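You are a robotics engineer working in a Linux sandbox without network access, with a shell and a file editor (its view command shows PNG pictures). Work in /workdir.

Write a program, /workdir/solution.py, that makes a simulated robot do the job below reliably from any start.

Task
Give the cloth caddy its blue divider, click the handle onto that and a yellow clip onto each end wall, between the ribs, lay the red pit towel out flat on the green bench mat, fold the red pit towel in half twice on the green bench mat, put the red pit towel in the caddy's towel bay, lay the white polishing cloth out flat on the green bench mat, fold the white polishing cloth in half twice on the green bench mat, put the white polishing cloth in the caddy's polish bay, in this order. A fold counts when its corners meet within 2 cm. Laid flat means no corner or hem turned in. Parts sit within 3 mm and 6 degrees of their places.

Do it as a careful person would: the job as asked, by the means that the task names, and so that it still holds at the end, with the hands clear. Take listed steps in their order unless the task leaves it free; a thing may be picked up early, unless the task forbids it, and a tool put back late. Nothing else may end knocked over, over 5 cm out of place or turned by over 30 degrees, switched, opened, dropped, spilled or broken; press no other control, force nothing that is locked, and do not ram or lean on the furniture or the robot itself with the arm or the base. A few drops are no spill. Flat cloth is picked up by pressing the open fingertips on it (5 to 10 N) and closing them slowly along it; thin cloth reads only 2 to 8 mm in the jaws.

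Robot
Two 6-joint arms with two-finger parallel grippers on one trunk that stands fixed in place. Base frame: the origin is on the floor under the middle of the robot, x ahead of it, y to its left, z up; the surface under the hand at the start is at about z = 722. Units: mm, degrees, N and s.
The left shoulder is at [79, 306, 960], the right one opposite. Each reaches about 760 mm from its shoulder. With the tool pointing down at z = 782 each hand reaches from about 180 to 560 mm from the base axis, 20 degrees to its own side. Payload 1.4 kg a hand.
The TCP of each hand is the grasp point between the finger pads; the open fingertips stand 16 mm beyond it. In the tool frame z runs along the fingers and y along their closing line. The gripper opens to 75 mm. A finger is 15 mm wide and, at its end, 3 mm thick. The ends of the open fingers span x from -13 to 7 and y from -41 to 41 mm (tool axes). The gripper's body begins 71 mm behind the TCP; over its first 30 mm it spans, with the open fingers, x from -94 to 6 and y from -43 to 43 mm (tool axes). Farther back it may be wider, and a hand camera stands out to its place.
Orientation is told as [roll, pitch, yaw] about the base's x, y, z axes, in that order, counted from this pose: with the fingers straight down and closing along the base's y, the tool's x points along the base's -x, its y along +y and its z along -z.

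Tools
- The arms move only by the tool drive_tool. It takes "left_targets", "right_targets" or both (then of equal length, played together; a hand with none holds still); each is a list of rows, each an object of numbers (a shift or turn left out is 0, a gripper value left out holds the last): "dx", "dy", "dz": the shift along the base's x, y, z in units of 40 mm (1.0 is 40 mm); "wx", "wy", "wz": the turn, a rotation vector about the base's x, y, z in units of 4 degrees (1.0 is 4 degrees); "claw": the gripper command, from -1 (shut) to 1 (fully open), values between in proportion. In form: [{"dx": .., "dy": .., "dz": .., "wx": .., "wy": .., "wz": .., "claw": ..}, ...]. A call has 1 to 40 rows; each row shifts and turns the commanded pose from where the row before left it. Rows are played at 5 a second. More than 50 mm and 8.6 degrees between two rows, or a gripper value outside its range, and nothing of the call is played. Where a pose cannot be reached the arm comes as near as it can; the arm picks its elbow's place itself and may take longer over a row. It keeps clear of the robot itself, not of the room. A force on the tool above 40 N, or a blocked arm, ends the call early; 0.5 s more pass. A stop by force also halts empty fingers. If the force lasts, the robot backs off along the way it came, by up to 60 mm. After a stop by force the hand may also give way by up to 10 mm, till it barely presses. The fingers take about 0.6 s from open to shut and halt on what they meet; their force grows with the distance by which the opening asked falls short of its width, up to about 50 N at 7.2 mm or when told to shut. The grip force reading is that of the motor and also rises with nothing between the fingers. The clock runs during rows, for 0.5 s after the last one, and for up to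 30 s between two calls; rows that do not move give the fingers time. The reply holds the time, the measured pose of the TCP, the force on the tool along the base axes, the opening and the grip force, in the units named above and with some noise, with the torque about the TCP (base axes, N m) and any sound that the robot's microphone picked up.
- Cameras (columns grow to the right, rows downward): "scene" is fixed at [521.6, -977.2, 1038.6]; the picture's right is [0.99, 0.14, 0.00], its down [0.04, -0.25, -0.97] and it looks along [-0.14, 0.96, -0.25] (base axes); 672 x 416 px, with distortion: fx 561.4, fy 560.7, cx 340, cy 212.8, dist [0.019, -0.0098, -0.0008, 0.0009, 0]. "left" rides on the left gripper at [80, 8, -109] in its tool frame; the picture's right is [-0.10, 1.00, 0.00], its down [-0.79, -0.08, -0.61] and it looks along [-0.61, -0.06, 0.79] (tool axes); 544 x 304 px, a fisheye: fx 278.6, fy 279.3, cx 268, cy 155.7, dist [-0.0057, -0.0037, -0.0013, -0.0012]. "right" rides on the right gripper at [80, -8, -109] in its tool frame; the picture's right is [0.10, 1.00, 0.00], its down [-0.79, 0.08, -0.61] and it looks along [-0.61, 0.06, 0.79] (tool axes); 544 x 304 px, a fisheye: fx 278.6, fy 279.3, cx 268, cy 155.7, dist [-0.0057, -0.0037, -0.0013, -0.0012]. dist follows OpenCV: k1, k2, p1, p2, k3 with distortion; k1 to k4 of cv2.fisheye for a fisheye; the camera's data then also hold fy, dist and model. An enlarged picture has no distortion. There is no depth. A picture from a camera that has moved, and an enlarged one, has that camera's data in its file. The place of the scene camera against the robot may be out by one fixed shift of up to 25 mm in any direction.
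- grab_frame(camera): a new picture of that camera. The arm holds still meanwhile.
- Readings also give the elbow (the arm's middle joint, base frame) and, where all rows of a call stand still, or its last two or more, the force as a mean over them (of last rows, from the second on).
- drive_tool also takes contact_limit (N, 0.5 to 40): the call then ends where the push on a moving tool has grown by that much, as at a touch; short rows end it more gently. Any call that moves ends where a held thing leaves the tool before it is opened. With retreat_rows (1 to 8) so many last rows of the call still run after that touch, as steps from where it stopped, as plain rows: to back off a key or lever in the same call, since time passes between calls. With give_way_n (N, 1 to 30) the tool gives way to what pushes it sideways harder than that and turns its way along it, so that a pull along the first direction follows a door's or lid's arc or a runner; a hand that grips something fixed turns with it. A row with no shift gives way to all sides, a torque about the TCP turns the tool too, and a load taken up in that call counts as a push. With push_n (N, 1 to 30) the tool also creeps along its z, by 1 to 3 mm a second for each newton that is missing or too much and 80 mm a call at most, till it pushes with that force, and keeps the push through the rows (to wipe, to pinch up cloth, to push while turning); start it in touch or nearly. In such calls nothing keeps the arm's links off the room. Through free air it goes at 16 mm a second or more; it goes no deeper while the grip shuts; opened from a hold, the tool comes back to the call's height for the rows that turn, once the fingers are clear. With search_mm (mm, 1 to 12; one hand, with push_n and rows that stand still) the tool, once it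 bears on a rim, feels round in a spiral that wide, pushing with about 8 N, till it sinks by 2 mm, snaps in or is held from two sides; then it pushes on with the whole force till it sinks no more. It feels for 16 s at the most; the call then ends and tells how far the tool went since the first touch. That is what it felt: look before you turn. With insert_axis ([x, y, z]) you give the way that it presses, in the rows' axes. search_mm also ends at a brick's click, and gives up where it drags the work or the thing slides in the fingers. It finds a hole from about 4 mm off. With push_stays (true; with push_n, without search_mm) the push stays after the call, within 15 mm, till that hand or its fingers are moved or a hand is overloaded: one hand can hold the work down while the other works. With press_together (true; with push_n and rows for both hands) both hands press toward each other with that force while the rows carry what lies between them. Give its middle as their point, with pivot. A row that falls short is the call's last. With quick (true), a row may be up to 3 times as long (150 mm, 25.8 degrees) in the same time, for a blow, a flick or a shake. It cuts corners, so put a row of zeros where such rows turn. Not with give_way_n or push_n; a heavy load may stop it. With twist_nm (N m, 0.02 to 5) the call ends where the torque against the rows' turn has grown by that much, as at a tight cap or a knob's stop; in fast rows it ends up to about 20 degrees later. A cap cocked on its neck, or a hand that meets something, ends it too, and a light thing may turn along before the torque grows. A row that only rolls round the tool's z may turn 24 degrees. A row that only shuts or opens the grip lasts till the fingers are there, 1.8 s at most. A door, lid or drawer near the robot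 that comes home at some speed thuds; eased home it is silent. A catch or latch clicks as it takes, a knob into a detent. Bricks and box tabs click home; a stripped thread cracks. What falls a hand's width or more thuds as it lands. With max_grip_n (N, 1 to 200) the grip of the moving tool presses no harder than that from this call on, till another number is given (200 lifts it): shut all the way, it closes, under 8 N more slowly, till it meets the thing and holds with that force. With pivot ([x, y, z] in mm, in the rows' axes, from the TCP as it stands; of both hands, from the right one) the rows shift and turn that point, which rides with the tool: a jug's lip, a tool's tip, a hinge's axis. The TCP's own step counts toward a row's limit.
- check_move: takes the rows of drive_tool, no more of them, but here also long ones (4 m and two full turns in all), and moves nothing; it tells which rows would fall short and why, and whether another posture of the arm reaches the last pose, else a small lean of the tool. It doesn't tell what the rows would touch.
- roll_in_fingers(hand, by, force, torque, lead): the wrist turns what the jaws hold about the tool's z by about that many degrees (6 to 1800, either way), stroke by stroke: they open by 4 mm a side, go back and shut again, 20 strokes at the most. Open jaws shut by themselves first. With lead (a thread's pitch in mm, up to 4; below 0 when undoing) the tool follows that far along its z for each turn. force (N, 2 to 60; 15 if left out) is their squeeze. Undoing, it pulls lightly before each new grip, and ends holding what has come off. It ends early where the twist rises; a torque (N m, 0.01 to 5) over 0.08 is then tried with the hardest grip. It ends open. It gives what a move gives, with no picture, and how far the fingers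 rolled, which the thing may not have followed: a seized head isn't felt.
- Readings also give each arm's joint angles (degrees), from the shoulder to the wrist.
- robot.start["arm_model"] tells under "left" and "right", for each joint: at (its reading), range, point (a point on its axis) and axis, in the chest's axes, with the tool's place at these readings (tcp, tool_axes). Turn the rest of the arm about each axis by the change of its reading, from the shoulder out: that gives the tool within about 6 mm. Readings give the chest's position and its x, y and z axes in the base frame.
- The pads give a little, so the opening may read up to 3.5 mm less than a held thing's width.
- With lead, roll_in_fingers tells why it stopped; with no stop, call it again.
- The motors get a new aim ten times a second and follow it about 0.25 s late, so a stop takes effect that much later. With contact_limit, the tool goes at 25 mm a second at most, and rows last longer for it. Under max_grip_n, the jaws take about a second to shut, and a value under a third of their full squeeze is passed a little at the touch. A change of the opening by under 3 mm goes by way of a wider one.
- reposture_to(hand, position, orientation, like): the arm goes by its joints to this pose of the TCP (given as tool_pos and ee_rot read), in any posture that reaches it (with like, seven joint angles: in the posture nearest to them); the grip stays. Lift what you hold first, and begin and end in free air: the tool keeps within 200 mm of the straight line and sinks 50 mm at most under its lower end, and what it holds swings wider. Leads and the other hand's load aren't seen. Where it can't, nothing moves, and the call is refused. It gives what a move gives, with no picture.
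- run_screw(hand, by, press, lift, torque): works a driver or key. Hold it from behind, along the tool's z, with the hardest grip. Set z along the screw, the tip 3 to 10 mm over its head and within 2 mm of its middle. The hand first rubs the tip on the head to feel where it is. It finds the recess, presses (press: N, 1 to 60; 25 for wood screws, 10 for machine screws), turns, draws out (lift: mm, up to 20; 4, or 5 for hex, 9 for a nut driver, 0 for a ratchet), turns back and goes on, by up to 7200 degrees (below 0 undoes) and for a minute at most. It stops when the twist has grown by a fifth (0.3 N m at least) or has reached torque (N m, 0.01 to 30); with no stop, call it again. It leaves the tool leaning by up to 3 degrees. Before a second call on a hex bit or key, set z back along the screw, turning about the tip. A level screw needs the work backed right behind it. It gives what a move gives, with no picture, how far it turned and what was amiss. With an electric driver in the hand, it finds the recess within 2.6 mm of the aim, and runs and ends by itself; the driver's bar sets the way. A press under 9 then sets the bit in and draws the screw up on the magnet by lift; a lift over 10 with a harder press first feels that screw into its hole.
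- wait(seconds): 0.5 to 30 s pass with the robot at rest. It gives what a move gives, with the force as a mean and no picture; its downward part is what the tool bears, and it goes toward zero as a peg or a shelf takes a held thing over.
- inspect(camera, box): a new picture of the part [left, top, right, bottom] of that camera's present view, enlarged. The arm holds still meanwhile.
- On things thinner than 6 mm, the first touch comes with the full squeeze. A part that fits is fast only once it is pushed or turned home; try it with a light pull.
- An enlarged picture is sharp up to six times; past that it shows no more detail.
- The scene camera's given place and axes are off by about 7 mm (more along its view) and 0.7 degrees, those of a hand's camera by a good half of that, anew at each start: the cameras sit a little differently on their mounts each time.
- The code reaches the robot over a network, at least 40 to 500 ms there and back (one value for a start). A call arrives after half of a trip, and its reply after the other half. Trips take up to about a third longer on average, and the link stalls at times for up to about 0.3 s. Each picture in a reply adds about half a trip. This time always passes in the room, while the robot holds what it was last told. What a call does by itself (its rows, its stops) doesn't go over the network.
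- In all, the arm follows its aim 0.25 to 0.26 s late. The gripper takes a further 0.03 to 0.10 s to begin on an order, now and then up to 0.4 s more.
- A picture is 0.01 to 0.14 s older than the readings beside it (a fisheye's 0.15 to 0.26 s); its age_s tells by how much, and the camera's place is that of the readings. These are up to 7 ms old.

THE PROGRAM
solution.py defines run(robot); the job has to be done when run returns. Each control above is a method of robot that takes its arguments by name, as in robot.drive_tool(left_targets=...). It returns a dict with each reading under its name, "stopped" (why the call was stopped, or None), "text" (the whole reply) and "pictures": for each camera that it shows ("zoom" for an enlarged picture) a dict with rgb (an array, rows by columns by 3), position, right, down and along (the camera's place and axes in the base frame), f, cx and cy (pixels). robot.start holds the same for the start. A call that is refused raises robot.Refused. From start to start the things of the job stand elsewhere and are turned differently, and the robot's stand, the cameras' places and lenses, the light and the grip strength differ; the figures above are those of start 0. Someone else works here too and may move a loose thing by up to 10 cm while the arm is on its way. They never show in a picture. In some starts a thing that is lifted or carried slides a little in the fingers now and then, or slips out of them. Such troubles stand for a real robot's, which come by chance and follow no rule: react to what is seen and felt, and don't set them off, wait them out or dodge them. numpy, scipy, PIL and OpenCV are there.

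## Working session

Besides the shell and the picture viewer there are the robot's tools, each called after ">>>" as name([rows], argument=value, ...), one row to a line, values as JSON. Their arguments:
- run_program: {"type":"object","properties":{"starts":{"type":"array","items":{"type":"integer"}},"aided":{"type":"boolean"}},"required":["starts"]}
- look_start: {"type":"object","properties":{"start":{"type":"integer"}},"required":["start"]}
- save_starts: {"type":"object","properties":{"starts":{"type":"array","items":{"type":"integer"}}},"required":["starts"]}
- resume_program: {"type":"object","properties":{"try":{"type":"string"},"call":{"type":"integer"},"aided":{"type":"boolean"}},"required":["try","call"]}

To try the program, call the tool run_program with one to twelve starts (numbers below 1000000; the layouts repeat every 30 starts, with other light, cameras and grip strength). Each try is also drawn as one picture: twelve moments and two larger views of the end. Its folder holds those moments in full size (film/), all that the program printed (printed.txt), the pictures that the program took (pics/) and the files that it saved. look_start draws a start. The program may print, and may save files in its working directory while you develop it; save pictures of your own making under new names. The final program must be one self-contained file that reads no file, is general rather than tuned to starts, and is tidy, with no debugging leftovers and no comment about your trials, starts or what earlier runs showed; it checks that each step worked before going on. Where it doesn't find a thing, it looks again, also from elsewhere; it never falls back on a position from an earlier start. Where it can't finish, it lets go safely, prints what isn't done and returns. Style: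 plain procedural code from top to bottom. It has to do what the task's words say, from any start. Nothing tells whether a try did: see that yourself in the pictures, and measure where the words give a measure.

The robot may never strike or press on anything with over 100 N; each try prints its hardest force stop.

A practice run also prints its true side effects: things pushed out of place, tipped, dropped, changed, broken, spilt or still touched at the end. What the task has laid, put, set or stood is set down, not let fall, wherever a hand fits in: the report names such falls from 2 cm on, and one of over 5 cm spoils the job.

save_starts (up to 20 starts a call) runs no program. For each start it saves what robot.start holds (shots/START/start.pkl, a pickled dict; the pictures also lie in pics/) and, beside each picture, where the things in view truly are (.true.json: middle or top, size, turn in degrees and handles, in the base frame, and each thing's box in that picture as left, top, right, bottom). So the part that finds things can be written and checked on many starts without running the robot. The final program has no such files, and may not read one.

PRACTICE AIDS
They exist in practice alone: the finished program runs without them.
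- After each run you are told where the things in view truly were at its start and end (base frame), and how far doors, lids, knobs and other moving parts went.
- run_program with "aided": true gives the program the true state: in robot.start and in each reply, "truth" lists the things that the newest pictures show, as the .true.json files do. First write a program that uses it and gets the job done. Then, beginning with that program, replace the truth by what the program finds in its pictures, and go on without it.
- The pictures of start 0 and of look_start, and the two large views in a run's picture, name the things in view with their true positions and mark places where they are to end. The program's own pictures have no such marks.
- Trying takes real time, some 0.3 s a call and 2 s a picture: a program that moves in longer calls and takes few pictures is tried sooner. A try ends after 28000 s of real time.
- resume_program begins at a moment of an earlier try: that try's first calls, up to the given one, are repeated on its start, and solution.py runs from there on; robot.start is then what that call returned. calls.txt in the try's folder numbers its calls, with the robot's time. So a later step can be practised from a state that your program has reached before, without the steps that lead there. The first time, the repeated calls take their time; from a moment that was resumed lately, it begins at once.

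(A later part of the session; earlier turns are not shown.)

```bash
cd /workdir && cat src/b_vision.py
```

```text
# ---------------------------------------------------------------- pictures

WIDE, AHEAD, BELOW, FINGERS = [60, 0, 484, 200], [90, 0, 454, 200], [90, 0, 454, 60], [170, 60, 370, 260]
MAT_TOP, FLOOR, RIM = TABLE + 2, TABLE + 4, TABLE + 44
MAT, CADDY, LABEL = np.array([320.0, 330.0, 2.0]), np.array([358.0, 178.0, 43.6]), np.array([42.0, 120.0, 0.0])


def finger_points(gap, side, margin=0.0):
    """Points on one finger, in the tool frame."""
    points = []
    for z in np.r_[16 + margin, 12:-36:-4, -45, -57, -66]:
        thickness = np.interp(-z, [-16, 13, 57], [3, 6, 24])
        for x in np.linspace(7 + margin, -6 - margin - (16 - z), 6):
            points += [[x, side * (gap / 2 + y), z] for y in (-margin, thickness / 2, thickness + margin)]
    return np.array(points)


def box_corners(size, centre=(0, 0, 0)):
    return np.array([[x, y, z] for x in (-0.5, 0.5) for y in (-0.5, 0.5) for z in (-0.5, 0.5)]) * size + centre


def project(view, points):
    seen = local(view['camera'], points)
    return seen[..., :2] / np.maximum(seen[..., 2:], 1) * view['f'] + view['centre']


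def cover(view, points):
    """The pixels that a convex body covers."""
    mask = np.zeros(view['rgb'].shape[:2], np.uint8)
    cv2.fillConvexPoly(mask, cv2.convexHull(np.clip(project(view, points), -9999, 9999).round().astype(np.int32)), 1)
    return mask > 0


def camera_mount(hand, errors):
    return S['mount'][hand][0] + errors[6:9], turn(errors[9:12]) @ S['mount'][hand][1]


def camera_pose(view, errors):
    return compose(true_pose(view['hand'], view['read'], errors), camera_mount(view['hand'], errors))


def picture_pose(picture):
    u, _, v = np.linalg.svd(np.column_stack([picture['right'], picture['down'], picture['along']]))
    return np.array(picture['position'], float), u @ v


def look(hand, box=AHEAD):
    """Takes an undistorted picture with a hand's camera."""
    if S['queue'][hand]:
        pause(hand, 1)
    play()
    picture = S['robot'].inspect(camera=hand, box=box)['pictures']['zoom']
    view = {'hand': hand, 'rgb': np.asarray(picture['rgb'], np.float32), 'f': picture['f'],
            'centre': np.array([picture['cx'], picture['cy']]) - 0.4,
            'read': compose(picture_pose(picture), invert(S['mount'][hand]))}
    view['camera'] = camera_pose(view, errors_of(hand))
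    view['tool'] = true_pose(hand, view['read'], errors_of(hand))
    view['hidden'] = cover(view, place(view['tool'], box_corners([100, 130, 40], [-42, 0, -82])))
    for side in (-1, 1):
        view['hidden'] |= cover(view, place(view['tool'], finger_points(opening(hand), side, 1.2)))
    return view


def blanked(view, boxes):
    """A copy of a view in which what some boxes cover counts as hidden."""
    hidden = view['hidden'].copy()
    for pose, size in boxes:
        corners = place(pose, box_corners(size + 3))
        if local(view['camera'], corners)[:, 2].min() > 10:
            hidden |= cover(view, corners)
    return dict(view, hidden=hidden)


def paler(hue, among):
    """Above zero where a hue is much weaker than in the pixels that show it clearly."""
    clear = hue[among & (hue > 0.26)]
    return (np.median(clear) if len(clear) > 500 else 0.45) - 0.2 - hue


def tint(view, name):
    """A picture that is above zero on things of one colour, with NaN where the hand is in the way."""
    red, green, blue = view['rgb'].transpose(2, 0, 1)
    light = (red + green + blue) / 3 + 10
    around = cv2.blur(light, (61, 61))
    value = {'green': lambda: np.minimum(green - red - 0.15 * light, green - blue) / around,
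             'not green': lambda: np.minimum(0.2 - (green - red) / light, 0.2),
             'grey': lambda: 1.5 * (0.12 * light - green + blue) / around,
             'dark': lambda: 0.6 - 0.8 * light / around,
             'black': lambda: np.log(60 / light),
             'wood': lambda: np.minimum(red - green, green - blue - 0.18 * light) / around,
             'yellow': lambda: np.minimum(np.minimum(green - 0.4 * red - 0.6 * blue - 0.27 * light, 2 * red - 1.7 * green) / light, 0.2),
             'blue': lambda: np.minimum(np.minimum(green - red - 0.4 * light, 2 * blue - 1.9 * green) / light, 0.25),
             'red': lambda: (red - 1.5 * green + 0.5 * blue - 0.3 * light) / around,
             'white': lambda: np.min([paler((green - red) / light, green > blue), paler((red - blue) / light, green > 0.7 * red), light / 70 - 1], 0)}[name]()
    value[view['hidden']] = np.nan
    return value


def sample(image, pixels):
    pixels = pixels.astype(np.float32)
    return cv2.remap(image, pixels[..., 0], pixels[..., 1], cv2.INTER_LINEAR, borderValue=(np.nan,) * 3)


def ground(centre, radius, step):
    """A level square grid of points; rows run along y and columns along x."""
    x, y = np.meshgrid(*[np.arange(-radius, radius + step / 2, step)] * 2)
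    return np.dstack([x, y, 0 * x]) + centre


def find_rectangle(evidence, grid, size, border):
    """The pose of the rectangle that best holds positive evidence with negative evidence around it, and its score."""
    step = grid[0, 1, 0] - grid[0, 0, 0]
    patch = ground(np.zeros(3), step * int((length(size[:2]) / 2 + border) / step + 1), step)
    evidence = np.nan_to_num(evidence).astype(np.float32)
    best = None, -1.0
    for angle in np.arange(-90, 90, 3 if size[0] > 100 else 6):
        beyond = (np.abs(patch @ yaw(angle))[..., :2] - size[:2] / 2).max(axis=2)
        inside, ring = beyond < 0, (beyond >= 0) & (beyond < border)
        score = cv2.filter2D(evidence, -1, np.float32(0.6 * inside / inside.sum() - 0.4 * ring / ring.sum()), borderType=cv2.BORDER_CONSTANT)
        _, top, _, (column, row) = cv2.minMaxLoc(score)
        if top > best[1]:
            best = (grid[row, column], yaw(angle)), top
    return best


def box_edges(size, centre, margin, spacing, top_only=False):
    """Points along a box's edges: for each its place and the normals of the two faces that meet there."""
    axes, edges = np.eye(3), []
    for along, first, second in ((1, 0, 2), (0, 1, 2)) + (() if top_only else ((2, 0, 1),)):
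        half = size[along] / 2 - margin
        for one in (-axes[first], axes[first]):
            for other in ((UP,) if top_only else (-axes[second], axes[second])):
                for offset in np.linspace(-half, half, int(2 * half / spacing) + 1):
                    edges.append([centre + (one + other) * size / 2 + offset * axes[along], one, other])
    return np.array(edges)


def placed_edges(pose, edges):
    edges = edges @ pose[1].T
    edges[:, 0] += pose[0]
    return edges


def find_edges(view, image, edges, span, outermost=False):
    """Looks across each edge for the steepest outward fall of the image. Gives which were found, where, and the normals."""
    pixels = project(view, edges[:, 0])
    normals = unit(project(view, edges[:, 0] + np.cross(edges[:, 1], edges[:, 2])) - pixels)[:, ::-1] * [1, -1]
    normals *= np.sign(((project(view, edges[:, 0] + edges[:, 1]) - pixels) * normals).sum(1))[:, None]
    offsets = np.arange(-span - 2, span + 2.1, 0.5)
    profile = sample(image, pixels[:, None] + normals[:, None] * offsets[:, None])
    fall = np.nan_to_num(profile[:, :-4] - profile[:, 4:])
    border = np.nancumsum(np.clip(10 * profile, -0.5, 1), axis=1).argmax(1)
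    if outermost:
        fall[np.abs(offsets[2:-2] - offsets[border, None]) > 4] = 0
    peak, each = fall[:, 1:-1].argmax(1) + 1, np.arange(len(edges))
    before, top, after = fall[each, peak - 1], fall[each, peak], fall[each, peak + 1]
    offset = offsets[peak + 2] + 0.25 * (before - after) / np.minimum(before - 2 * top + after, -1e-9)
    found = (top > 0.17) & (before > 0) & (after > 0) & (top >= before) & (top >= after)
    return found, pixels + normals * offset[:, None], normals


def misfit(view, points, pixels, normals):
    """How far points project from pixels along the normals, and the gradient of that by the points' places."""
    seen = local(view['camera'], points)
    slope = np.c_[normals, -(normals * seen[:, :2]).sum(1) / seen[:, 2]] * view['f'] / seen[:, 2:]
    return ((project(view, points) - pixels) * normals).sum(1), slope @ view['camera'][1].T


def by_motion(points, gradient, pivot):
    """The gradient by a shift and a turn of all points about a pivot."""
    return np.c_[gradient, np.radians(np.cross(points - pivot, gradient))]


def weights(residual, scale):
    return 0.2 / (1 + (residual / scale) ** 2) ** 2 / scale ** 2


def narrowing(span):
    return [(width, 0.45 * width - 0.75) for width in (45, 32, 20, 12, 7, 4, 3) if width <= span]


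# ---------------------------------------------------------------- the mat, the caddy and the arms' errors

def frame(name, calibration=None):
    """The pose of the mat's or the caddy's middle, at floor level."""
    x, y, angle = (S['calibration'] if calibration is None else calibration)[SLOT[name]]
    return np.array([x, y, 0.0]), yaw(angle)


def set_frame(name, pose):
    slot = SLOT[name]
    S['calibration'][slot] = pose[0][0], pose[0][1], bearing(pose[1][:, 0])
    S['covariance'][slot, :] = S['covariance'][:, slot] = 0
    S['covariance'][slot, slot] = np.diag([400.0, 400.0, 25.0])


def fitted_parts():
    """The boxes (pose, size) of what has been put on or into the caddy."""
    return [(compose(frame('caddy'), pose), size) for pose, size in S['fitted']]


def loosen(name, distance):
    """Allows for the mat or the caddy having moved by about a distance."""
    S['covariance'][SLOT[name], SLOT[name]] += np.diag([distance, distance, distance / 3]) ** 2


LANDMARKS = [('mat', 'green', box_edges(MAT, (TABLE + 1) * UP, 15, 6, True)),
             ('caddy', 'grey', box_edges(CADDY, (TABLE + CADDY[2] / 2) * UP, 12, 6, True)),
             ('caddy', 'dark', np.vstack([box_edges(LABEL, np.array([x, 0, FLOOR + 0.6]), 3, 3, True) for x in (-69, 109)]))]


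def sight_crossing(view, points, z):
    """Where the lines of sight to the points pass a height."""
    sight = view['camera'][0] - points
    return points + sight * (z - points[..., 2:]) / sight[..., 2:]


def over_caddy(view, points, z, margin):
    return (np.abs(local(frame('caddy'), sight_crossing(view, points, z))[..., :2]) < CADDY[:2] / 2 + margin).all(-1)


def in_sight(view, colour, edges):
    if colour == 'green':
        return ~(over_caddy(view, edges[:, 0], RIM, 6) | over_caddy(view, edges[:, 0], RIM - 20, 6))
    if colour == 'grey':
        return ((view['camera'][0] - edges[:, 0]) * edges[:, 1]).sum(1) < -10
    return over_caddy(view, edges[:, 0], RIM, -9)


def locate(view, span=12, names=('caddy', 'mat'), least=0.5):
    """Fits the calibration to the edges of the mat, the caddy and its labels.

    Tells whether at least a share of the first named one's edges fit; if not, nothing is changed."""
    slot, count = SLOT[view['hand']], len(S['calibration'])
    prior = np.r_[S['calibration'], np.zeros(6)]  # the last six: what this one view is off by besides
    certainty = np.diag(np.r_[np.zeros(count), [0.5 ** -2] * 3, [0.15 ** -2] * 3])
    certainty[:count, :count] = np.linalg.inv(S['covariance'])
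    camera = camera_pose(view, prior[slot])
    moves = np.c_[np.zeros((6, count)), np.eye(6)]
    for index, step in enumerate(np.eye(21) * 0.01):
        moved = camera_pose(view, prior[slot] + step)
        moves[:, slot.start + index] = np.r_[moved[0] - camera[0], turn_vector(moved[1] @ camera[1].T)] / 0.01
    held = [(compose(view['tool'], invert(carry['grip'])), carry['size']) for hand, carry in S['held'].items() if hand == view['hand']]
    free = blanked(view, fitted_parts() + held)
    landmarks = [(name, colour, edges, tint(free, colour)) for name, colour, edges in LANDMARKS if name in names]
    state, first_guess = prior.copy(), camera
    view['camera'] = camera
    for width, scale in narrowing(span):
        matches, shown = [], dict.fromkeys(names, 8)
        for name, colour, edges, image in landmarks:
            placed = placed_edges(frame(name, state), edges)
            visible = in_sight(view, colour, placed) & np.isfinite(sample(image, project(view, placed[:, :1]))[:, 0])
            found, pixels, normals = find_edges(view, image, placed, width, colour == 'dark' and width > 4)
            found &= visible
            matches.append((name, edges[found, 0], pixels[found], normals[found]))
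            shown[name] += visible.sum()
        for _ in range(3):
            normal, pull, fitting = certainty.copy(), certainty @ (state - prior), dict.fromkeys(names, 8)
            for name, points, pixels, normals in matches:
                points = place(frame(name, state), points)
                residual, gradient = misfit(view, points, pixels, normals)
                jacobian = -by_motion(points, gradient, view['camera'][0]) @ moves
                jacobian[:, SLOT[name]] = by_motion(points, gradient, frame(name, state)[0])[:, [0, 1, 5]]
                weighted = jacobian.T * weights(residual, scale)
                normal, pull = normal + weighted @ jacobian, pull + weighted @ residual
                fitting[name] += (np.abs(residual) < 1.2).sum()
            state -= np.linalg.solve(normal, pull)
            camera = camera_pose(view, state[slot])
            view['camera'] = camera[0] + state[-6:-3], turn(state[-3:]) @ camera[1]
    fits = fitting[names[0]] >= least * shown[names[0]]
    note('locate', {name: fitting[name] / shown[name] for name in names}, (state - prior)[42:48])
    if fits:
        S['calibration'], S['covariance'] = state[:count], np.linalg.inv(normal)[:count, :count]
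    else:
        view['camera'] = first_guess
    view['tool'] = compose(view['camera'], invert(camera_mount(view['hand'], errors_of(view['hand']))))
    return fits


def fingertip_pixel(view, near):
    """The topmost point of the dark finger that reaches up to about a pixel, or None."""
    left, top = np.maximum(near.astype(int) - 70, 0)
    window = cv2.GaussianBlur(view['rgb'], (0, 0), 0.8)[top:top + 170, left:left + 140]
    vividness = window.max(2) - window.min(2) + 0.2 * window[..., 1]
    _, labels, stats, _ = cv2.connectedComponentsWithStats(np.uint8(vividness < np.percentile(vividness, [2, 65]).mean()))
    if len(stats) < 2:
        return None
    rows, columns = np.nonzero(labels == 1 + stats[1:, cv2.CC_STAT_AREA].argmax())
    return np.array([left + columns[rows < rows.min() + 4].mean(), top + rows.min() - 0.5]) if rows.min() > 1 else None


def measure_fingertips(hand):
    """Fixes the camera's place on the hand from where the open fingertips show against the mat."""
    for x, y, height in ((-40, 50, 230), (-70, 90, 200), (0, 60, 200)):
        travel(hand, sight_pose(hand, place(frame('mat'), [x, y, MAT_TOP]), height, slant=0.58), 75)
        view, slot = look(hand, FINGERS), SLOT[hand]
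        ends = [[6.6, side * (opening(hand) / 2 + 0.8), 15.7] for side in (-1, 1)]
        shown = np.array([project(dict(view, camera=camera_mount(hand, errors_of(hand) + step)), ends) for step in np.eye(22, 21, -1) * 0.01])
        seen = [fingertip_pixel(view, pixel) for pixel in shown[0]]
        if any(pixel is None for pixel in seen):
            continue
        surprise, jacobian = (seen - shown[0]).ravel(), np.zeros((4, len(S['calibration'])))
        jacobian[:, slot] = (shown[1:] - shown[0]).reshape(21, 4).T / 0.01
        weight = np.linalg.inv(jacobian @ S['covariance'] @ jacobian.T + np.eye(4) * 0.5)
        note('fingertips', surprise, surprise @ weight @ surprise)
        if surprise @ weight @ surprise < 40:
            gain = S['covariance'] @ jacobian.T @ weight
            S['calibration'], S['covariance'] = S['calibration'] + gain @ surprise, S['covariance'] - gain @ jacobian @ S['covariance']
            return
    raise RuntimeError(f'the {hand} fingertips do not show against the mat')


def find_landmark(name, views):
    """Finds the mat or the caddy in views from high above the bench."""
    size, colour = (MAT, 'green') if name == 'mat' else (CADDY, 'grey')
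    grid = ground(np.array([480, 0, TABLE + size[2]]), 520, 5)
    evidence = sum(np.nan_to_num(np.sign(sample(tint(view, colour), project(view, grid)))) for view in views)
    wood = np.any([sample(tint(view, 'wood'), project(view, grid)) > 0 for view in views], axis=0)
    bench = np.zeros(wood.shape, np.uint8)
    if wood.any():
        cv2.fillConvexPoly(bench, cv2.convexHull(cv2.findNonZero(np.uint8(wood))), 1)
    pose, score = find_rectangle(np.sign(evidence) * bench, grid, size, 20)
    if score > 0.5:
        set_frame(name, (pose[0], yaw(wrap(bearing(pose[1][:, 0]), 90 if name == 'mat' else 180))))
    return score > 0.5


def park(hand):
    travel(hand, reach(hand, np.array([270.0, 330.0 * SIDE[hand], 930.0])))


def change_to(hand):
    """Takes the other hand out of this one's way."""
    park('left' if hand == 'right' else 'right')
    play()


def sight_pose(hand, point, height, spin=0, least_tilt=0, slant=0.2):
    """A pose whose camera, at a height over a point, sees it at a slant to the fingers' direction (the tips are at 0.58)."""
    poses = []
    for tilt in range(least_tilt, 62, 2):
        rotation = yaw(outward(hand, point)) @ turn([0, -tilt, 0]) @ yaw(spin) @ DOWN
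        sight = rotation @ [-slant, 0, 1]
        poses.append((point + sight * height / min(sight[2], -0.3) - rotation @ S['mount'][hand][0], rotation))
        if reserve(hand, poses[-1]) > 4:
            return poses[-1]
    return max(poses, key=lambda pose: reserve(hand, pose))


def calibrate_on(hand, name, stances, refind):
    """Looks at the mat or the caddy in each stance (height, spin, tilt), until the model fits what the camera sees."""
    fitted = 0
    for stance in stances + [(340, 25, 0), (340, -25, 0)]:
        travel(hand, sight_pose(hand, at_height(frame(name)[0], TABLE), *stance))
        view = look(hand, WIDE)
        if refind and not fitted and not find_landmark(name, [view]):
            continue
        if locate(view, 45, (name,), 0.6):
            fitted += 1
        if fitted == len(stances):
            return
    raise RuntimeError(f'the {name} does not show as expected')


def caddy_in_place(view):
    """Fits the caddy in a view. If it is not about where it was, finds it anew from above and says so."""
    loosen('caddy', 1)
    if locate(view, 12, least=0.7):
        return True
    loosen('caddy', 4)
    if locate(view, 32, least=0.55) or locate(view, 12, least=0.35):
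        return True
    calibrate_on(view['hand'], 'caddy', [(340, 0, 0)], True)
    return False


def survey():
    """Finds the mat and the caddy, and calibrates both arms and cameras on them."""
    views = []
    for x, y, tilt in ((370, 170, 9), (330, 260, 3), (430, 120, 27)):
        plan_together({hand: reach(hand, np.array([x, y * SIDE[hand], 1030.0]), tilt) for hand in SIDE}, claw=75)
        views += [look(hand, WIDE) for hand in SIDE]
        if find_landmark('mat', views) and find_landmark('caddy', views):
            break
    else:
        raise RuntimeError('the mat and the caddy were not both found')
    park('left')
    measure_fingertips('right')
    calibrate_on('right', 'mat', [(340, 0, 0), (340, 70, 0), (340, -70, 0), (200, 0, 36)], True)
    change_to('left')
    measure_fingertips('left')
    calibrate_on('left', 'mat', [(340, 0, 0)], False)
    calibrate_on('left', 'caddy', [(340, 0, 0), (340, -70, 0), (340, 70, 0), (190, 20, 40)], True)
```

```bash
cd /workdir && cat src/c_parts.py
```

```text
# ---------------------------------------------------------------- finding the parts

SIZE = {'divider': np.array([171.0, 4.0, 62.0]), 'handle': np.array([82.0, 20.0, 20.0]), 'clip': np.array([36.0, 11.0, 18.0])}
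COLOUR = {'divider': 'blue', 'handle': 'black', 'clip': 'yellow'}
PLATE, TAB = np.array([171.0, 4.0, 40.0]), np.array([70.0, 4.0, 22.0])
BAY = {'polish': -89.0, 'towel': 89.0}


def part_edges(name):
    if name != 'divider':
        return box_edges(SIZE[name], np.zeros(3), 2.5, 2)
    plate, tab = box_edges(PLATE, -11 * UP, 2, 3), box_edges(TAB, 20 * UP, 2, 2)
    free = np.abs(plate[:, 0, 0]) > np.where(plate[:, 0, 2] > 0, 40, 66)
    return np.vstack([plate[free], tab[tab[:, 0, 2] > 12]])


def fit_part(views, name, pose, spread, span, axes=np.eye(3), pivot=None, colour=None):
    """Fits a part's pose to its outline. Spread: how far it may shift along and turn about the given axes.

    Gives the pose and the share of the outline in view that fits."""
    edges, images = part_edges(name), [tint(view, colour or COLOUR[name]) for view in views]
    basis = np.kron(np.eye(2), axes) * spread
    pivot = pose[0] if pivot is None else pivot
    state, fitted, share = np.zeros(6), pose, 0.0
    for width, scale in narrowing(span):
        matches, outline_count = [], 0
        for view, image in zip(views, images):
            placed = placed_edges(fitted, edges)
            facing = ((view['camera'][0] - placed[:, :1]) * placed[:, 1:]).sum(2) > 0
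            outline = (facing[:, 0] != facing[:, 1]) & np.isfinite(sample(image, project(view, placed[:, :1]))[:, 0])
            found, pixels, normals = find_edges(view, image, placed, width)
            matches.append((view, edges[found & outline, 0], pixels[found & outline], normals[found & outline]))
            outline_count += outline.sum()
        for _ in range(3):
            normal, pull, fitting = np.eye(6), state.copy(), 0
            for view, points, pixels, normals in matches:
                residual, gradient = misfit(view, place(fitted, points), pixels, normals)
                jacobian = by_motion(place(fitted, points), gradient, pivot) @ basis
                weighted = jacobian.T * weights(residual, 2 * scale) * 4
                normal, pull = normal + weighted @ jacobian, pull + weighted @ residual
                fitting += (np.abs(residual) < 2).sum()
            state -= np.linalg.solve(normal, pull)
            motion = basis @ state
            fitted = pivot + motion[:3] + turn(motion[3:]) @ (pose[0] - pivot), turn(motion[3:]) @ pose[1]
            share = fitting / max(outline_count, 20)
    note_part(views, name, fitted, share)
    return fitted, share


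def part_evidence(view, name, grid):
    """How much each point of a grid looks like a part, from -1 to 1."""
    pixels = project(view, grid)
    if name != 'handle':
        return np.sign(sample(tint(view, COLOUR[name]), pixels))
    light = sample(np.where(view['hidden'], np.nan, view['rgb'].mean(2)), pixels)
    around = cv2.morphologyEx(np.nan_to_num(light), cv2.MORPH_CLOSE, np.ones((35, 35)))
    evidence = np.clip((0.65 - light / (np.minimum(around, np.percentile(np.nan_to_num(light), 80)) + 1)) * 6, -1, 1)
    floor = local(frame('caddy'), sight_crossing(view, grid, FLOOR))
    on_label = (np.abs(np.abs(floor[..., 0] - 20) - 89) < LABEL[0] / 2 + 1) & (np.abs(floor[..., 1]) < LABEL[1] / 2 + 1)
    on_wall = over_caddy(view, grid, RIM, 0) != over_caddy(view, grid, FLOOR, -8)
    evidence[on_label | on_wall] = np.minimum(evidence[on_label | on_wall], 0.3)
    evidence[(sample(tint(view, 'grey'), pixels) < -0.1) | (sample(tint(view, 'not green'), pixels) < -0.1)] = -1
    return evidence


def spot_part(views, name, centre, radius, known):
    """Looks for an upright part around a point on the surface that it stands on. Gives its pose, or None."""
    size = SIZE[name]
    grid = ground(centre + size[2] / 2 * UP, radius, 1.5 if radius < 120 else 3)
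    layers = []
    for view in views:
        layers.append(np.nan_to_num(part_evidence(view, name, grid)))
        for other, other_size in known:
            layers[-1][sample(np.float32(cover(view, place(other, box_corners(other_size + 1)))), project(view, grid)) > 0.5] = -0.3
    pose, score = find_rectangle((np.mean(layers, 0) + np.max(layers, 0)) / 2, grid, size + [0, 16 * (name == 'divider'), 0], 8)
    note('spot', name, score)
    if score < 0.38:
        return None
    pose, share = fit_part(views, name, pose, np.array([8, 8, 0.5, 0.05, 0.05, 8]), 20 if name == 'divider' else 7)
    return pose if share > 0.45 else None


def find_parts(hand, name):
    """Finds the loose parts of one kind. Gives their poses, and the boxes of all loose parts seen near them."""
    polish, towel = (place(frame('caddy'), [BAY[bay], 0, FLOOR]) for bay in ('polish', 'towel'))
    mat = at_height(frame('mat')[0], MAT_TOP)
    places = [(polish, 90, (0, 60)), (polish, 90, (-60, 30)), (mat + [0, 90, 0], 170, (0,)), (towel, 90, (0, 40)), (polish, 200, (0, 60))]
    if name == 'divider':
        places = [(at_height(mat, FLOOR) + [x, y, 0], 200, (0,)) for x, y in ((160, 50), (160, -100), (0, 0), (160, 220))]
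    for centre, radius, spins in places:
        views = []
        for spin in spins:
            travel(hand, sight_pose(hand, centre, 170 + 0.7 * radius, spin, 30 * (name == 'divider'), 0.15 + 0.005 * abs(spin)), 75)
            views.append(look(hand))
            caddy_in_place(views[-1])
        views = [blanked(view, fitted_parts()) for view in views]
        boxes = []
        for kind in ('divider',) if name == 'divider' else ('clip', 'clip', 'handle')[:2 + (name == 'handle')]:
            pose = spot_part(views, kind, centre, radius, boxes + fitted_parts())
            boxes += [(pose, SIZE[kind])] if pose else []
        if any(size is SIZE[name] for _, size in boxes):
            return [pose for pose, size in boxes if size is SIZE[name]], boxes
    raise RuntimeError(f'no loose {name} was found standing upright')


# ---------------------------------------------------------------- choosing a grip

def grips(name):
    """The ways to hold a part: a cost, the tool's pose in the part's frame, and the width between the jaws."""
    if name == 'divider':
        options = [(abs(tilt - 36) / 10, [0, 0, 22], 90, tilt, [1, 0, 8], TAB[0]) for tilt in range(24, 52, 3)]
    else:
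        options = [(abs(tilt) / 10 + abs(shift) / 5, [shift, 0, 4], 0, tilt, [1, 0, 8], SIZE[name][1])
                   for tilt in range(-16, 33, 8) for shift in np.arange(-2, 3) * SIZE[name][0] / 8]
    if name == 'clip':
        options += [(2 + abs(tilt) / 10 + depth / 8, [0, 0, 9], 90, tilt, [2.5, 0, TIP[2] - depth], SIZE[name][0])
                    for tilt in [*range(-24, 32, 8), *range(32, 56, 2)] for depth in ((6, 11, 16) if tilt > 40 else (6,))]
    for cost, point, heading, tilt, pad, width in options:
        rotation = aim(UP, heading, tilt)[1]
        yield cost, (point - rotation @ pad, rotation), width


def hand_points(hand, gap):
    body = np.array([[x, y, -71] for x in np.linspace(-94, 6, 11) for y in np.linspace(-43, 43, 9)])
    camera = place(S['mount'][hand], box_corners([24] * 3, [0, 0, -15]))
    stalk = camera.mean(0) + [[-x, 0, 4] for x in range(0, 90, 6)]
    return np.vstack([finger_points(gap, -1), finger_points(gap, 1), body, camera, (camera[::2] + camera[1::2]) / 2, stalk])


def caddy_walls():
    boxes = [(centre, size) for side in (-1, 1) for centre, size in
             (([0, 90 * side], [368, 8]), ([180 * side, 0], [8, 188]), ([0, 80 * side], [12, 12]))]
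    return [(compose(frame('caddy'), (np.r_[centre, TABLE], np.eye(3))), np.r_[size, 2 * (RIM - TABLE)]) for centre, size in boxes]


def clearance(points, boxes):
    room = points[:, 2].min() - TABLE + 2
    for pose, size in boxes:
        beyond = np.abs(local(pose, points)) - size / 2
        room = min(room, (length(np.maximum(beyond, 0)) + np.minimum(beyond.max(1), 0)).min())
    return room


def awkwardness(hand, pose, points, boxes):
    """A cost that grows as a pose nears the limits of the arm or brings the hand close to something."""
    spare = min(reserve(hand, pose), reserve(hand, raised(pose, 35)) + 5)
    if spare < -5:
        return np.inf
    room = clearance(place(pose, points), boxes)
    return np.inf if room < 0 else max(0, 16 - spare) ** 2 / 50 + max(0, 9 - room) ** 2 / 5


def either_way(pose):
    return [pose, (pose[0], pose[1] @ yaw(180))]


def choose_carry(hand, name, source, target, loose, seat):
    """The best way for a hand to take a part from one pose to another."""
    best, shapes = {'cost': np.inf}, {}
    around = caddy_walls() + fitted_parts() + [box for box in loose if box[0] is not source]
    for cost, grip, width in grips(name):
        gap = min(75, width + 13)
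        if gap not in shapes:
            shapes[gap] = hand_points(hand, gap)
        carry = {'hand': hand, 'name': name, 'size': SIZE[name], 'grip': grip, 'width': width, 'gap': gap, 'cost': cost}
        for key, pose, boxes in (('target', target, fitted_parts() if seat else around), ('source', source, around)):
            if carry['cost'] < best['cost']:
                costs = [awkwardness(hand, compose(way, grip), shapes[gap], boxes) for way in either_way(pose)]
                carry.update({key: either_way(pose)[np.argmin(costs)], 'cost': carry['cost'] + min(costs)})
        if carry['cost'] < best['cost']:
            best = carry
    return best


def choose_carries(hand, name, sources, seat, loose, direct=True):
    """The carries that bring one of the parts to its seat: one, or two with a change of grip on the mat."""
    options = [(0 if direct else np.inf, [choose_carry(hand, name, source, seat, loose, True)]) for source in sources]
    if name != 'divider' and min(extra + carries[0]['cost'] for extra, carries in options) > 12:
        spots = [(at_height(frame('mat')[0], MAT_TOP + SIZE[name][2] / 2) + [x, y, 0], yaw(angle))
                 for x in (-90, -20, 50) for y in (120, 60) for angle in range(0, 180, 20)]
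        onward = [choose_carry(hand, name, spot, seat, loose, True) for spot in spots if all(length(spot[0] - box[0][0]) > 65 for box in loose)]
        options += [(2 + 3 * (helper != hand), [choose_carry(helper, name, source, last['source'], loose, False), last])
                    for last in sorted(onward, key=lambda carry: carry['cost'])[:16] if last['cost'] < np.inf
                    for helper in SIDE for source in sources]
    costs = [extra + sum(carry['cost'] for carry in carries) for extra, carries in options]
    if min(costs) == np.inf:
        raise RuntimeError(f'the {name} stands where it cannot be gripped')
    note_carries(options[np.argmin(costs)][1])
    return options[np.argmin(costs)][1]


# ---------------------------------------------------------------- fitting the parts

ENTRY = {'divider': 40.0, 'handle': 10.0, 'clip': 14.0}  # how far above its seat a part first meets the caddy or the divider


def seat_of(name, end=0):
    height = {'divider': FLOOR + 31, 'handle': FLOOR + 62, 'clip': RIM - 5}[name]
    return compose(frame('caddy'), (np.array([177.5 * end, 0, height]), yaw(90)))


def as_felt(view, pose):
    """Corrects a pose found in a view by what the arm's model is off by there."""
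    return compose(true_pose(view['hand'], view['read'], errors_of(view['hand'])), compose(invert(view['tool']), pose))


def holds(carry):
    return -4.5 < opening(carry['hand']) - carry['width'] < 1.5


def let_go(hand, gap):
    """Opens the hand where it stands and draws it back."""
    relax(hand)
    plan(hand, claw=opening(hand), rows=1)
    plan(hand, claw=gap, rows=2)
    pause(hand, 2)
    back = raised((place(goal(hand), [0, 0, -10]), goal(hand)[1]), 5)
    plan(hand, back, step=8)
    plan(hand, raised(back, 30), step=15)
    if not play():
        plan(hand, raised(back, 30), gap, step=12)
        play()
    S['held'].pop(hand, None)
    loosen('caddy', 2)


def pick(carry):
    """Grips a part and lifts it. Tells whether the hand has it."""
    hand, name = carry['hand'], carry['name']
    change_to(hand)
    travel(hand, raised(compose(carry['source'], carry['grip']), 42), carry['gap'])
    view = look(hand)
    locate(view)
    source, share = fit_part([blanked(view, fitted_parts())], name, carry['source'], np.array([3, 3, 1, 0.2, 0.2, 3]), 12)
    if share < (0.25 if name == 'handle' else 0.4):
        return False
    pose = as_felt(view, compose(source, carry['grip']))
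    line_up(hand, raised(pose, 13), 9, tolerance=1.0 if name == 'divider' else 1.8)
    dip(hand, 9, 2)
    plan(hand, pose, step=5)
    arrived = play() and tool(hand)[0][2] - pose[0][2] < 4
    note('at grip', tips(hand) - place(pose, TIP))
    if arrived:
        plan(hand, claw=carry['width'] - 3, rows=4)
        plan(hand, claw=0, rows=1)
        pause(hand, 1)
        play()
    note('closed', opening(hand))
    if not arrived or not holds(carry):
        let_go(hand, carry['gap'])
        return False
    S['held'][hand] = carry
    carry['grip'] = place(carry['grip'], local(pose, tool(hand)[0]) * [1, 0, 1]), carry['grip'][1]
    plan(hand, raised(pose, 20), step=6)
    plan(hand, raised(pose, 90 if name == 'divider' else 55), step=20)
    play()
    return still_holds(carry)


def still_holds(carry):
    if not holds(carry):
        S['held'].pop(carry['hand'], None)
    return holds(carry)


def lower(hand, pose, force=0.0):
    """Goes down to a pose in short stages for as long as the hand follows. Gives the height that is left."""
    left = tool(hand)[0][2] - pose[0][2]
    for _ in range(8):
        before = left
        plan(hand, raised(pose, max(-1, left - 10)), rows=4, push=-force * UP)
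        play()
        left = tool(hand)[0][2] - pose[0][2]
        note('lower', force, tool(hand)[0] - pose[0], S['reply'][hand + '_wrist_force'])
        if left < 1.5 or before - left < 3:
            break
    return left


def wiggle(hand, pose, radius):
    for angle in np.arange(1, 17) * 45:
        plan(hand, (pose[0] + yaw(angle)[:, 0] * radius * angle / 720, pose[1]), rows=1)
    plan(hand, pose, rows=1)
    play()


def measure_hold(carry, view, colour=None):
    """Finds how the part sits in the fingers. Tells whether it shows there."""
    pose, share = fit_part([view], carry['name'], compose(view['tool'], invert(carry['grip'])), np.array([2, 1, 2, 1.5, 4, 1.5]),
                           32, view['tool'][1], place(view['tool'], [0, 0, 8]), colour)
    if share > 0.45:
        carry['grip'] = compose(invert(pose), view['tool'])
    return share > 0.45


def set_down(carry):
    hand = carry['hand']
    travel(hand, raised(compose(carry['target'], carry['grip']), 20))
    measure_hold(carry, look(hand, FINGERS), 'not green' if carry['name'] == 'handle' else None)
    plan(hand, raised(compose(carry['target'], carry['grip']), -1), step=4)
    play()
    let_go(hand, carry['gap'])


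def engaged(carry, pose):
    """Whether the held part has entered its seat, rather than resting on it or passing beside it."""
    off = local(compose(pose, invert(carry['grip'])), compose(tool(carry['hand']), invert(carry['grip']))[0])
    return off[2] < ENTRY[carry['name']] - 4 and abs(off[1]) < 4.5


def insert(carry):
    """Puts the held part into its seat and lets go of it. Tells whether it got that far."""
    hand, name, entry = carry['hand'], carry['name'], ENTRY[carry['name']]
    seat, snaps = compose(invert(frame('caddy')), carry['target']), S['snaps']
    for _ in range(7):
        if name == 'handle':  # it is too glossy to be measured against the caddy
            travel(hand, sight_pose(hand, place(frame('mat'), [-50, 60, MAT_TOP]), 200, slant=0.5))
            measure_hold(carry, look(hand, FINGERS), 'not green')
        travel(hand, raised(compose(compose(frame('caddy'), seat), carry['grip']), entry + 16), height=CLEAR + 25 * (name == 'divider'))
        if name != 'handle':
            measure_hold(carry, look(hand, AHEAD if name == 'divider' else FINGERS))
        view = look(hand, WIDE)
        if not still_holds(carry):
            return False
        if not caddy_in_place(view):
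            continue
        pose = as_felt(view, compose(compose(frame('caddy'), seat), carry['grip']))
        line_up(hand, raised(pose, entry), 7, local(carry['grip'], -carry['size'][2] / 2 * UP))
        note_truth('above', name, seat, tips(hand) - place(pose, TIP))
        dip(hand, tool(hand)[0][2] - pose[0][2] - entry + 6, 4)
        play()
        note_truth('dipped', name, seat, tips(hand) - place(pose, TIP))
        left = lower(hand, pose)
        if left > entry - 4:
            note_truth('stuck', name, seat, tips(hand) - place(pose, TIP))
            wiggle(hand, raised(pose, left - 4), 4.5)
            lower(hand, pose)
        for force in (5,) if name == 'divider' else (7, 13):
            if engaged(carry, pose) and S['snaps'] == snaps:
                left = lower(hand, pose, force)
                note_truth('pushed', name, seat, tips(hand) - place(pose, TIP))
        if S['snaps'] > snaps or engaged(carry, pose) and left < 12:
            let_go(hand, carry['gap'])
            note_truth('released', name, seat, 0)
            return True
        relax(hand)
        plan(hand, raised(tool(hand), entry + 14 - left), step=8)
        play()
        loosen('caddy', 2)
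    raise RuntimeError(f'the {name} does not go into its place')


def press_home(hand, name, part, force):
    """Presses on a part's top with the shut fingers."""
    top = part[0] + SIZE[name][2] / 2 * UP
    poses = [aim(top, heading, tilt) for tilt in range(0, 58, 3) for heading in outward(hand, top) + np.array([0, -15, 15, 30])]
    shape = hand_points(hand, 0)
    pose = min(poses, key=lambda pose: awkwardness(hand, pose, shape, fitted_parts() if name == 'clip' else []) + 10 * pose[1][2, 2])
    touch = np.array([np.interp(-pose[1][2, 0], [0, 0.2], [1, 6]), 0, TIP[2]])
    pose = top - pose[1] @ touch, pose[1]
    travel(hand, raised(pose, 20), 0)
    line_up(hand, pose, 8, touch, 1.2)
    dip(hand, tool(hand)[0][2] - pose[0][2] + 2, 3)
    plan(hand, rows=4, push=-force * UP)
    play()
    note('press', tool(hand)[0] - pose[0], S['reply'][hand + '_wrist_force'])
    plan(hand, rows=2, push=np.zeros(3))
    plan(hand, raised(pose, 40), step=15)
    play()
    loosen('caddy', 2)


def inspect_seat(name, end):
    """Looks at a part's seat from two sides. Gives the part's pose there, or None if it doesn't show."""
    views = []
    change_to('left')
    for spin in (-60, 20):
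        travel('left', sight_pose('left', seat_of(name, end)[0], 200, spin, 10), 75)
        views.append(look('left'))
        caddy_in_place(views[-1])
    fits = [fit_part(views, name, raised(seat_of(name, end), lift), np.array([1.5, 1.5, 5, 2, 2, 1]), 7) for lift in (0, 6)]
    pose, share = max(fits, key=lambda fit: fit[1])
    return pose if share > 0.35 else None


def made_fast(name, end, snaps):
    """Makes sure that an inserted part is home: by its snap, or else by sight and by pressing on it."""
    for force in (10, 16, 22, 0):
        if S['snaps'] > snaps:
            return True
        pose = inspect_seat(name, end)
        if not pose:
            return False
        home = length(pose[0] - seat_of(name, end)[0]) < 2.5 and pose[1][2, 2] > np.cos(np.radians(1.5 if name == 'divider' else 5))
        if home and (name == 'divider' or not force):
            return True
        if force:
            press_home('left', name, pose, force)
            note_truth('pressed', name, compose(invert(frame('caddy')), seat_of(name, end)), 0)
    return length(pose[0] - seat_of(name, end)[0]) < 4


def clear_way():
    """Moves the loose parts that the divider would land on to the mat."""
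    for _ in range(6):
        change_to('left')
        _, loose = find_parts('left', 'handle')
        spans = [local(frame('caddy'), place(pose, box_corners(size)))[:, 0] for pose, size in loose]
        blocking = [box for box, span in zip(loose, spans) if span.min() < 11 and span.max() > -11]
        if not blocking:
            return
        name = 'clip' if blocking[0][1] is SIZE['clip'] else 'handle'
        carry = choose_carries('left', name, [blocking[0][0]], seat_of(name, name == 'clip'), loose, False)[0]
        if pick(carry):
            set_down(carry)
    raise RuntimeError("a loose part stays in the divider's way")


def mount(hand, name, end=0):
    """Finds a loose part and fits it to the caddy."""
    for _ in range(5):
        change_to(hand)
        sources, loose = find_parts(hand, name)
        carries = choose_carries(hand, name, sources, seat_of(name, end), loose)
        if len(carries) == 2:
            if not pick(carries[0]):
                continue
            set_down(carries[0])
        snaps = S['snaps']
        if pick(carries[-1]) and insert(carries[-1]) and made_fast(name, end, snaps):
            seat = compose(invert(frame('caddy')), seat_of(name, end))
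            S['fitted'] += [(raised(seat, -11), PLATE), (raised(seat, 20), TAB)] if name == 'divider' else [(seat, SIZE[name])]
            return
    raise RuntimeError(f'the {name} could not be picked up and fitted')
```

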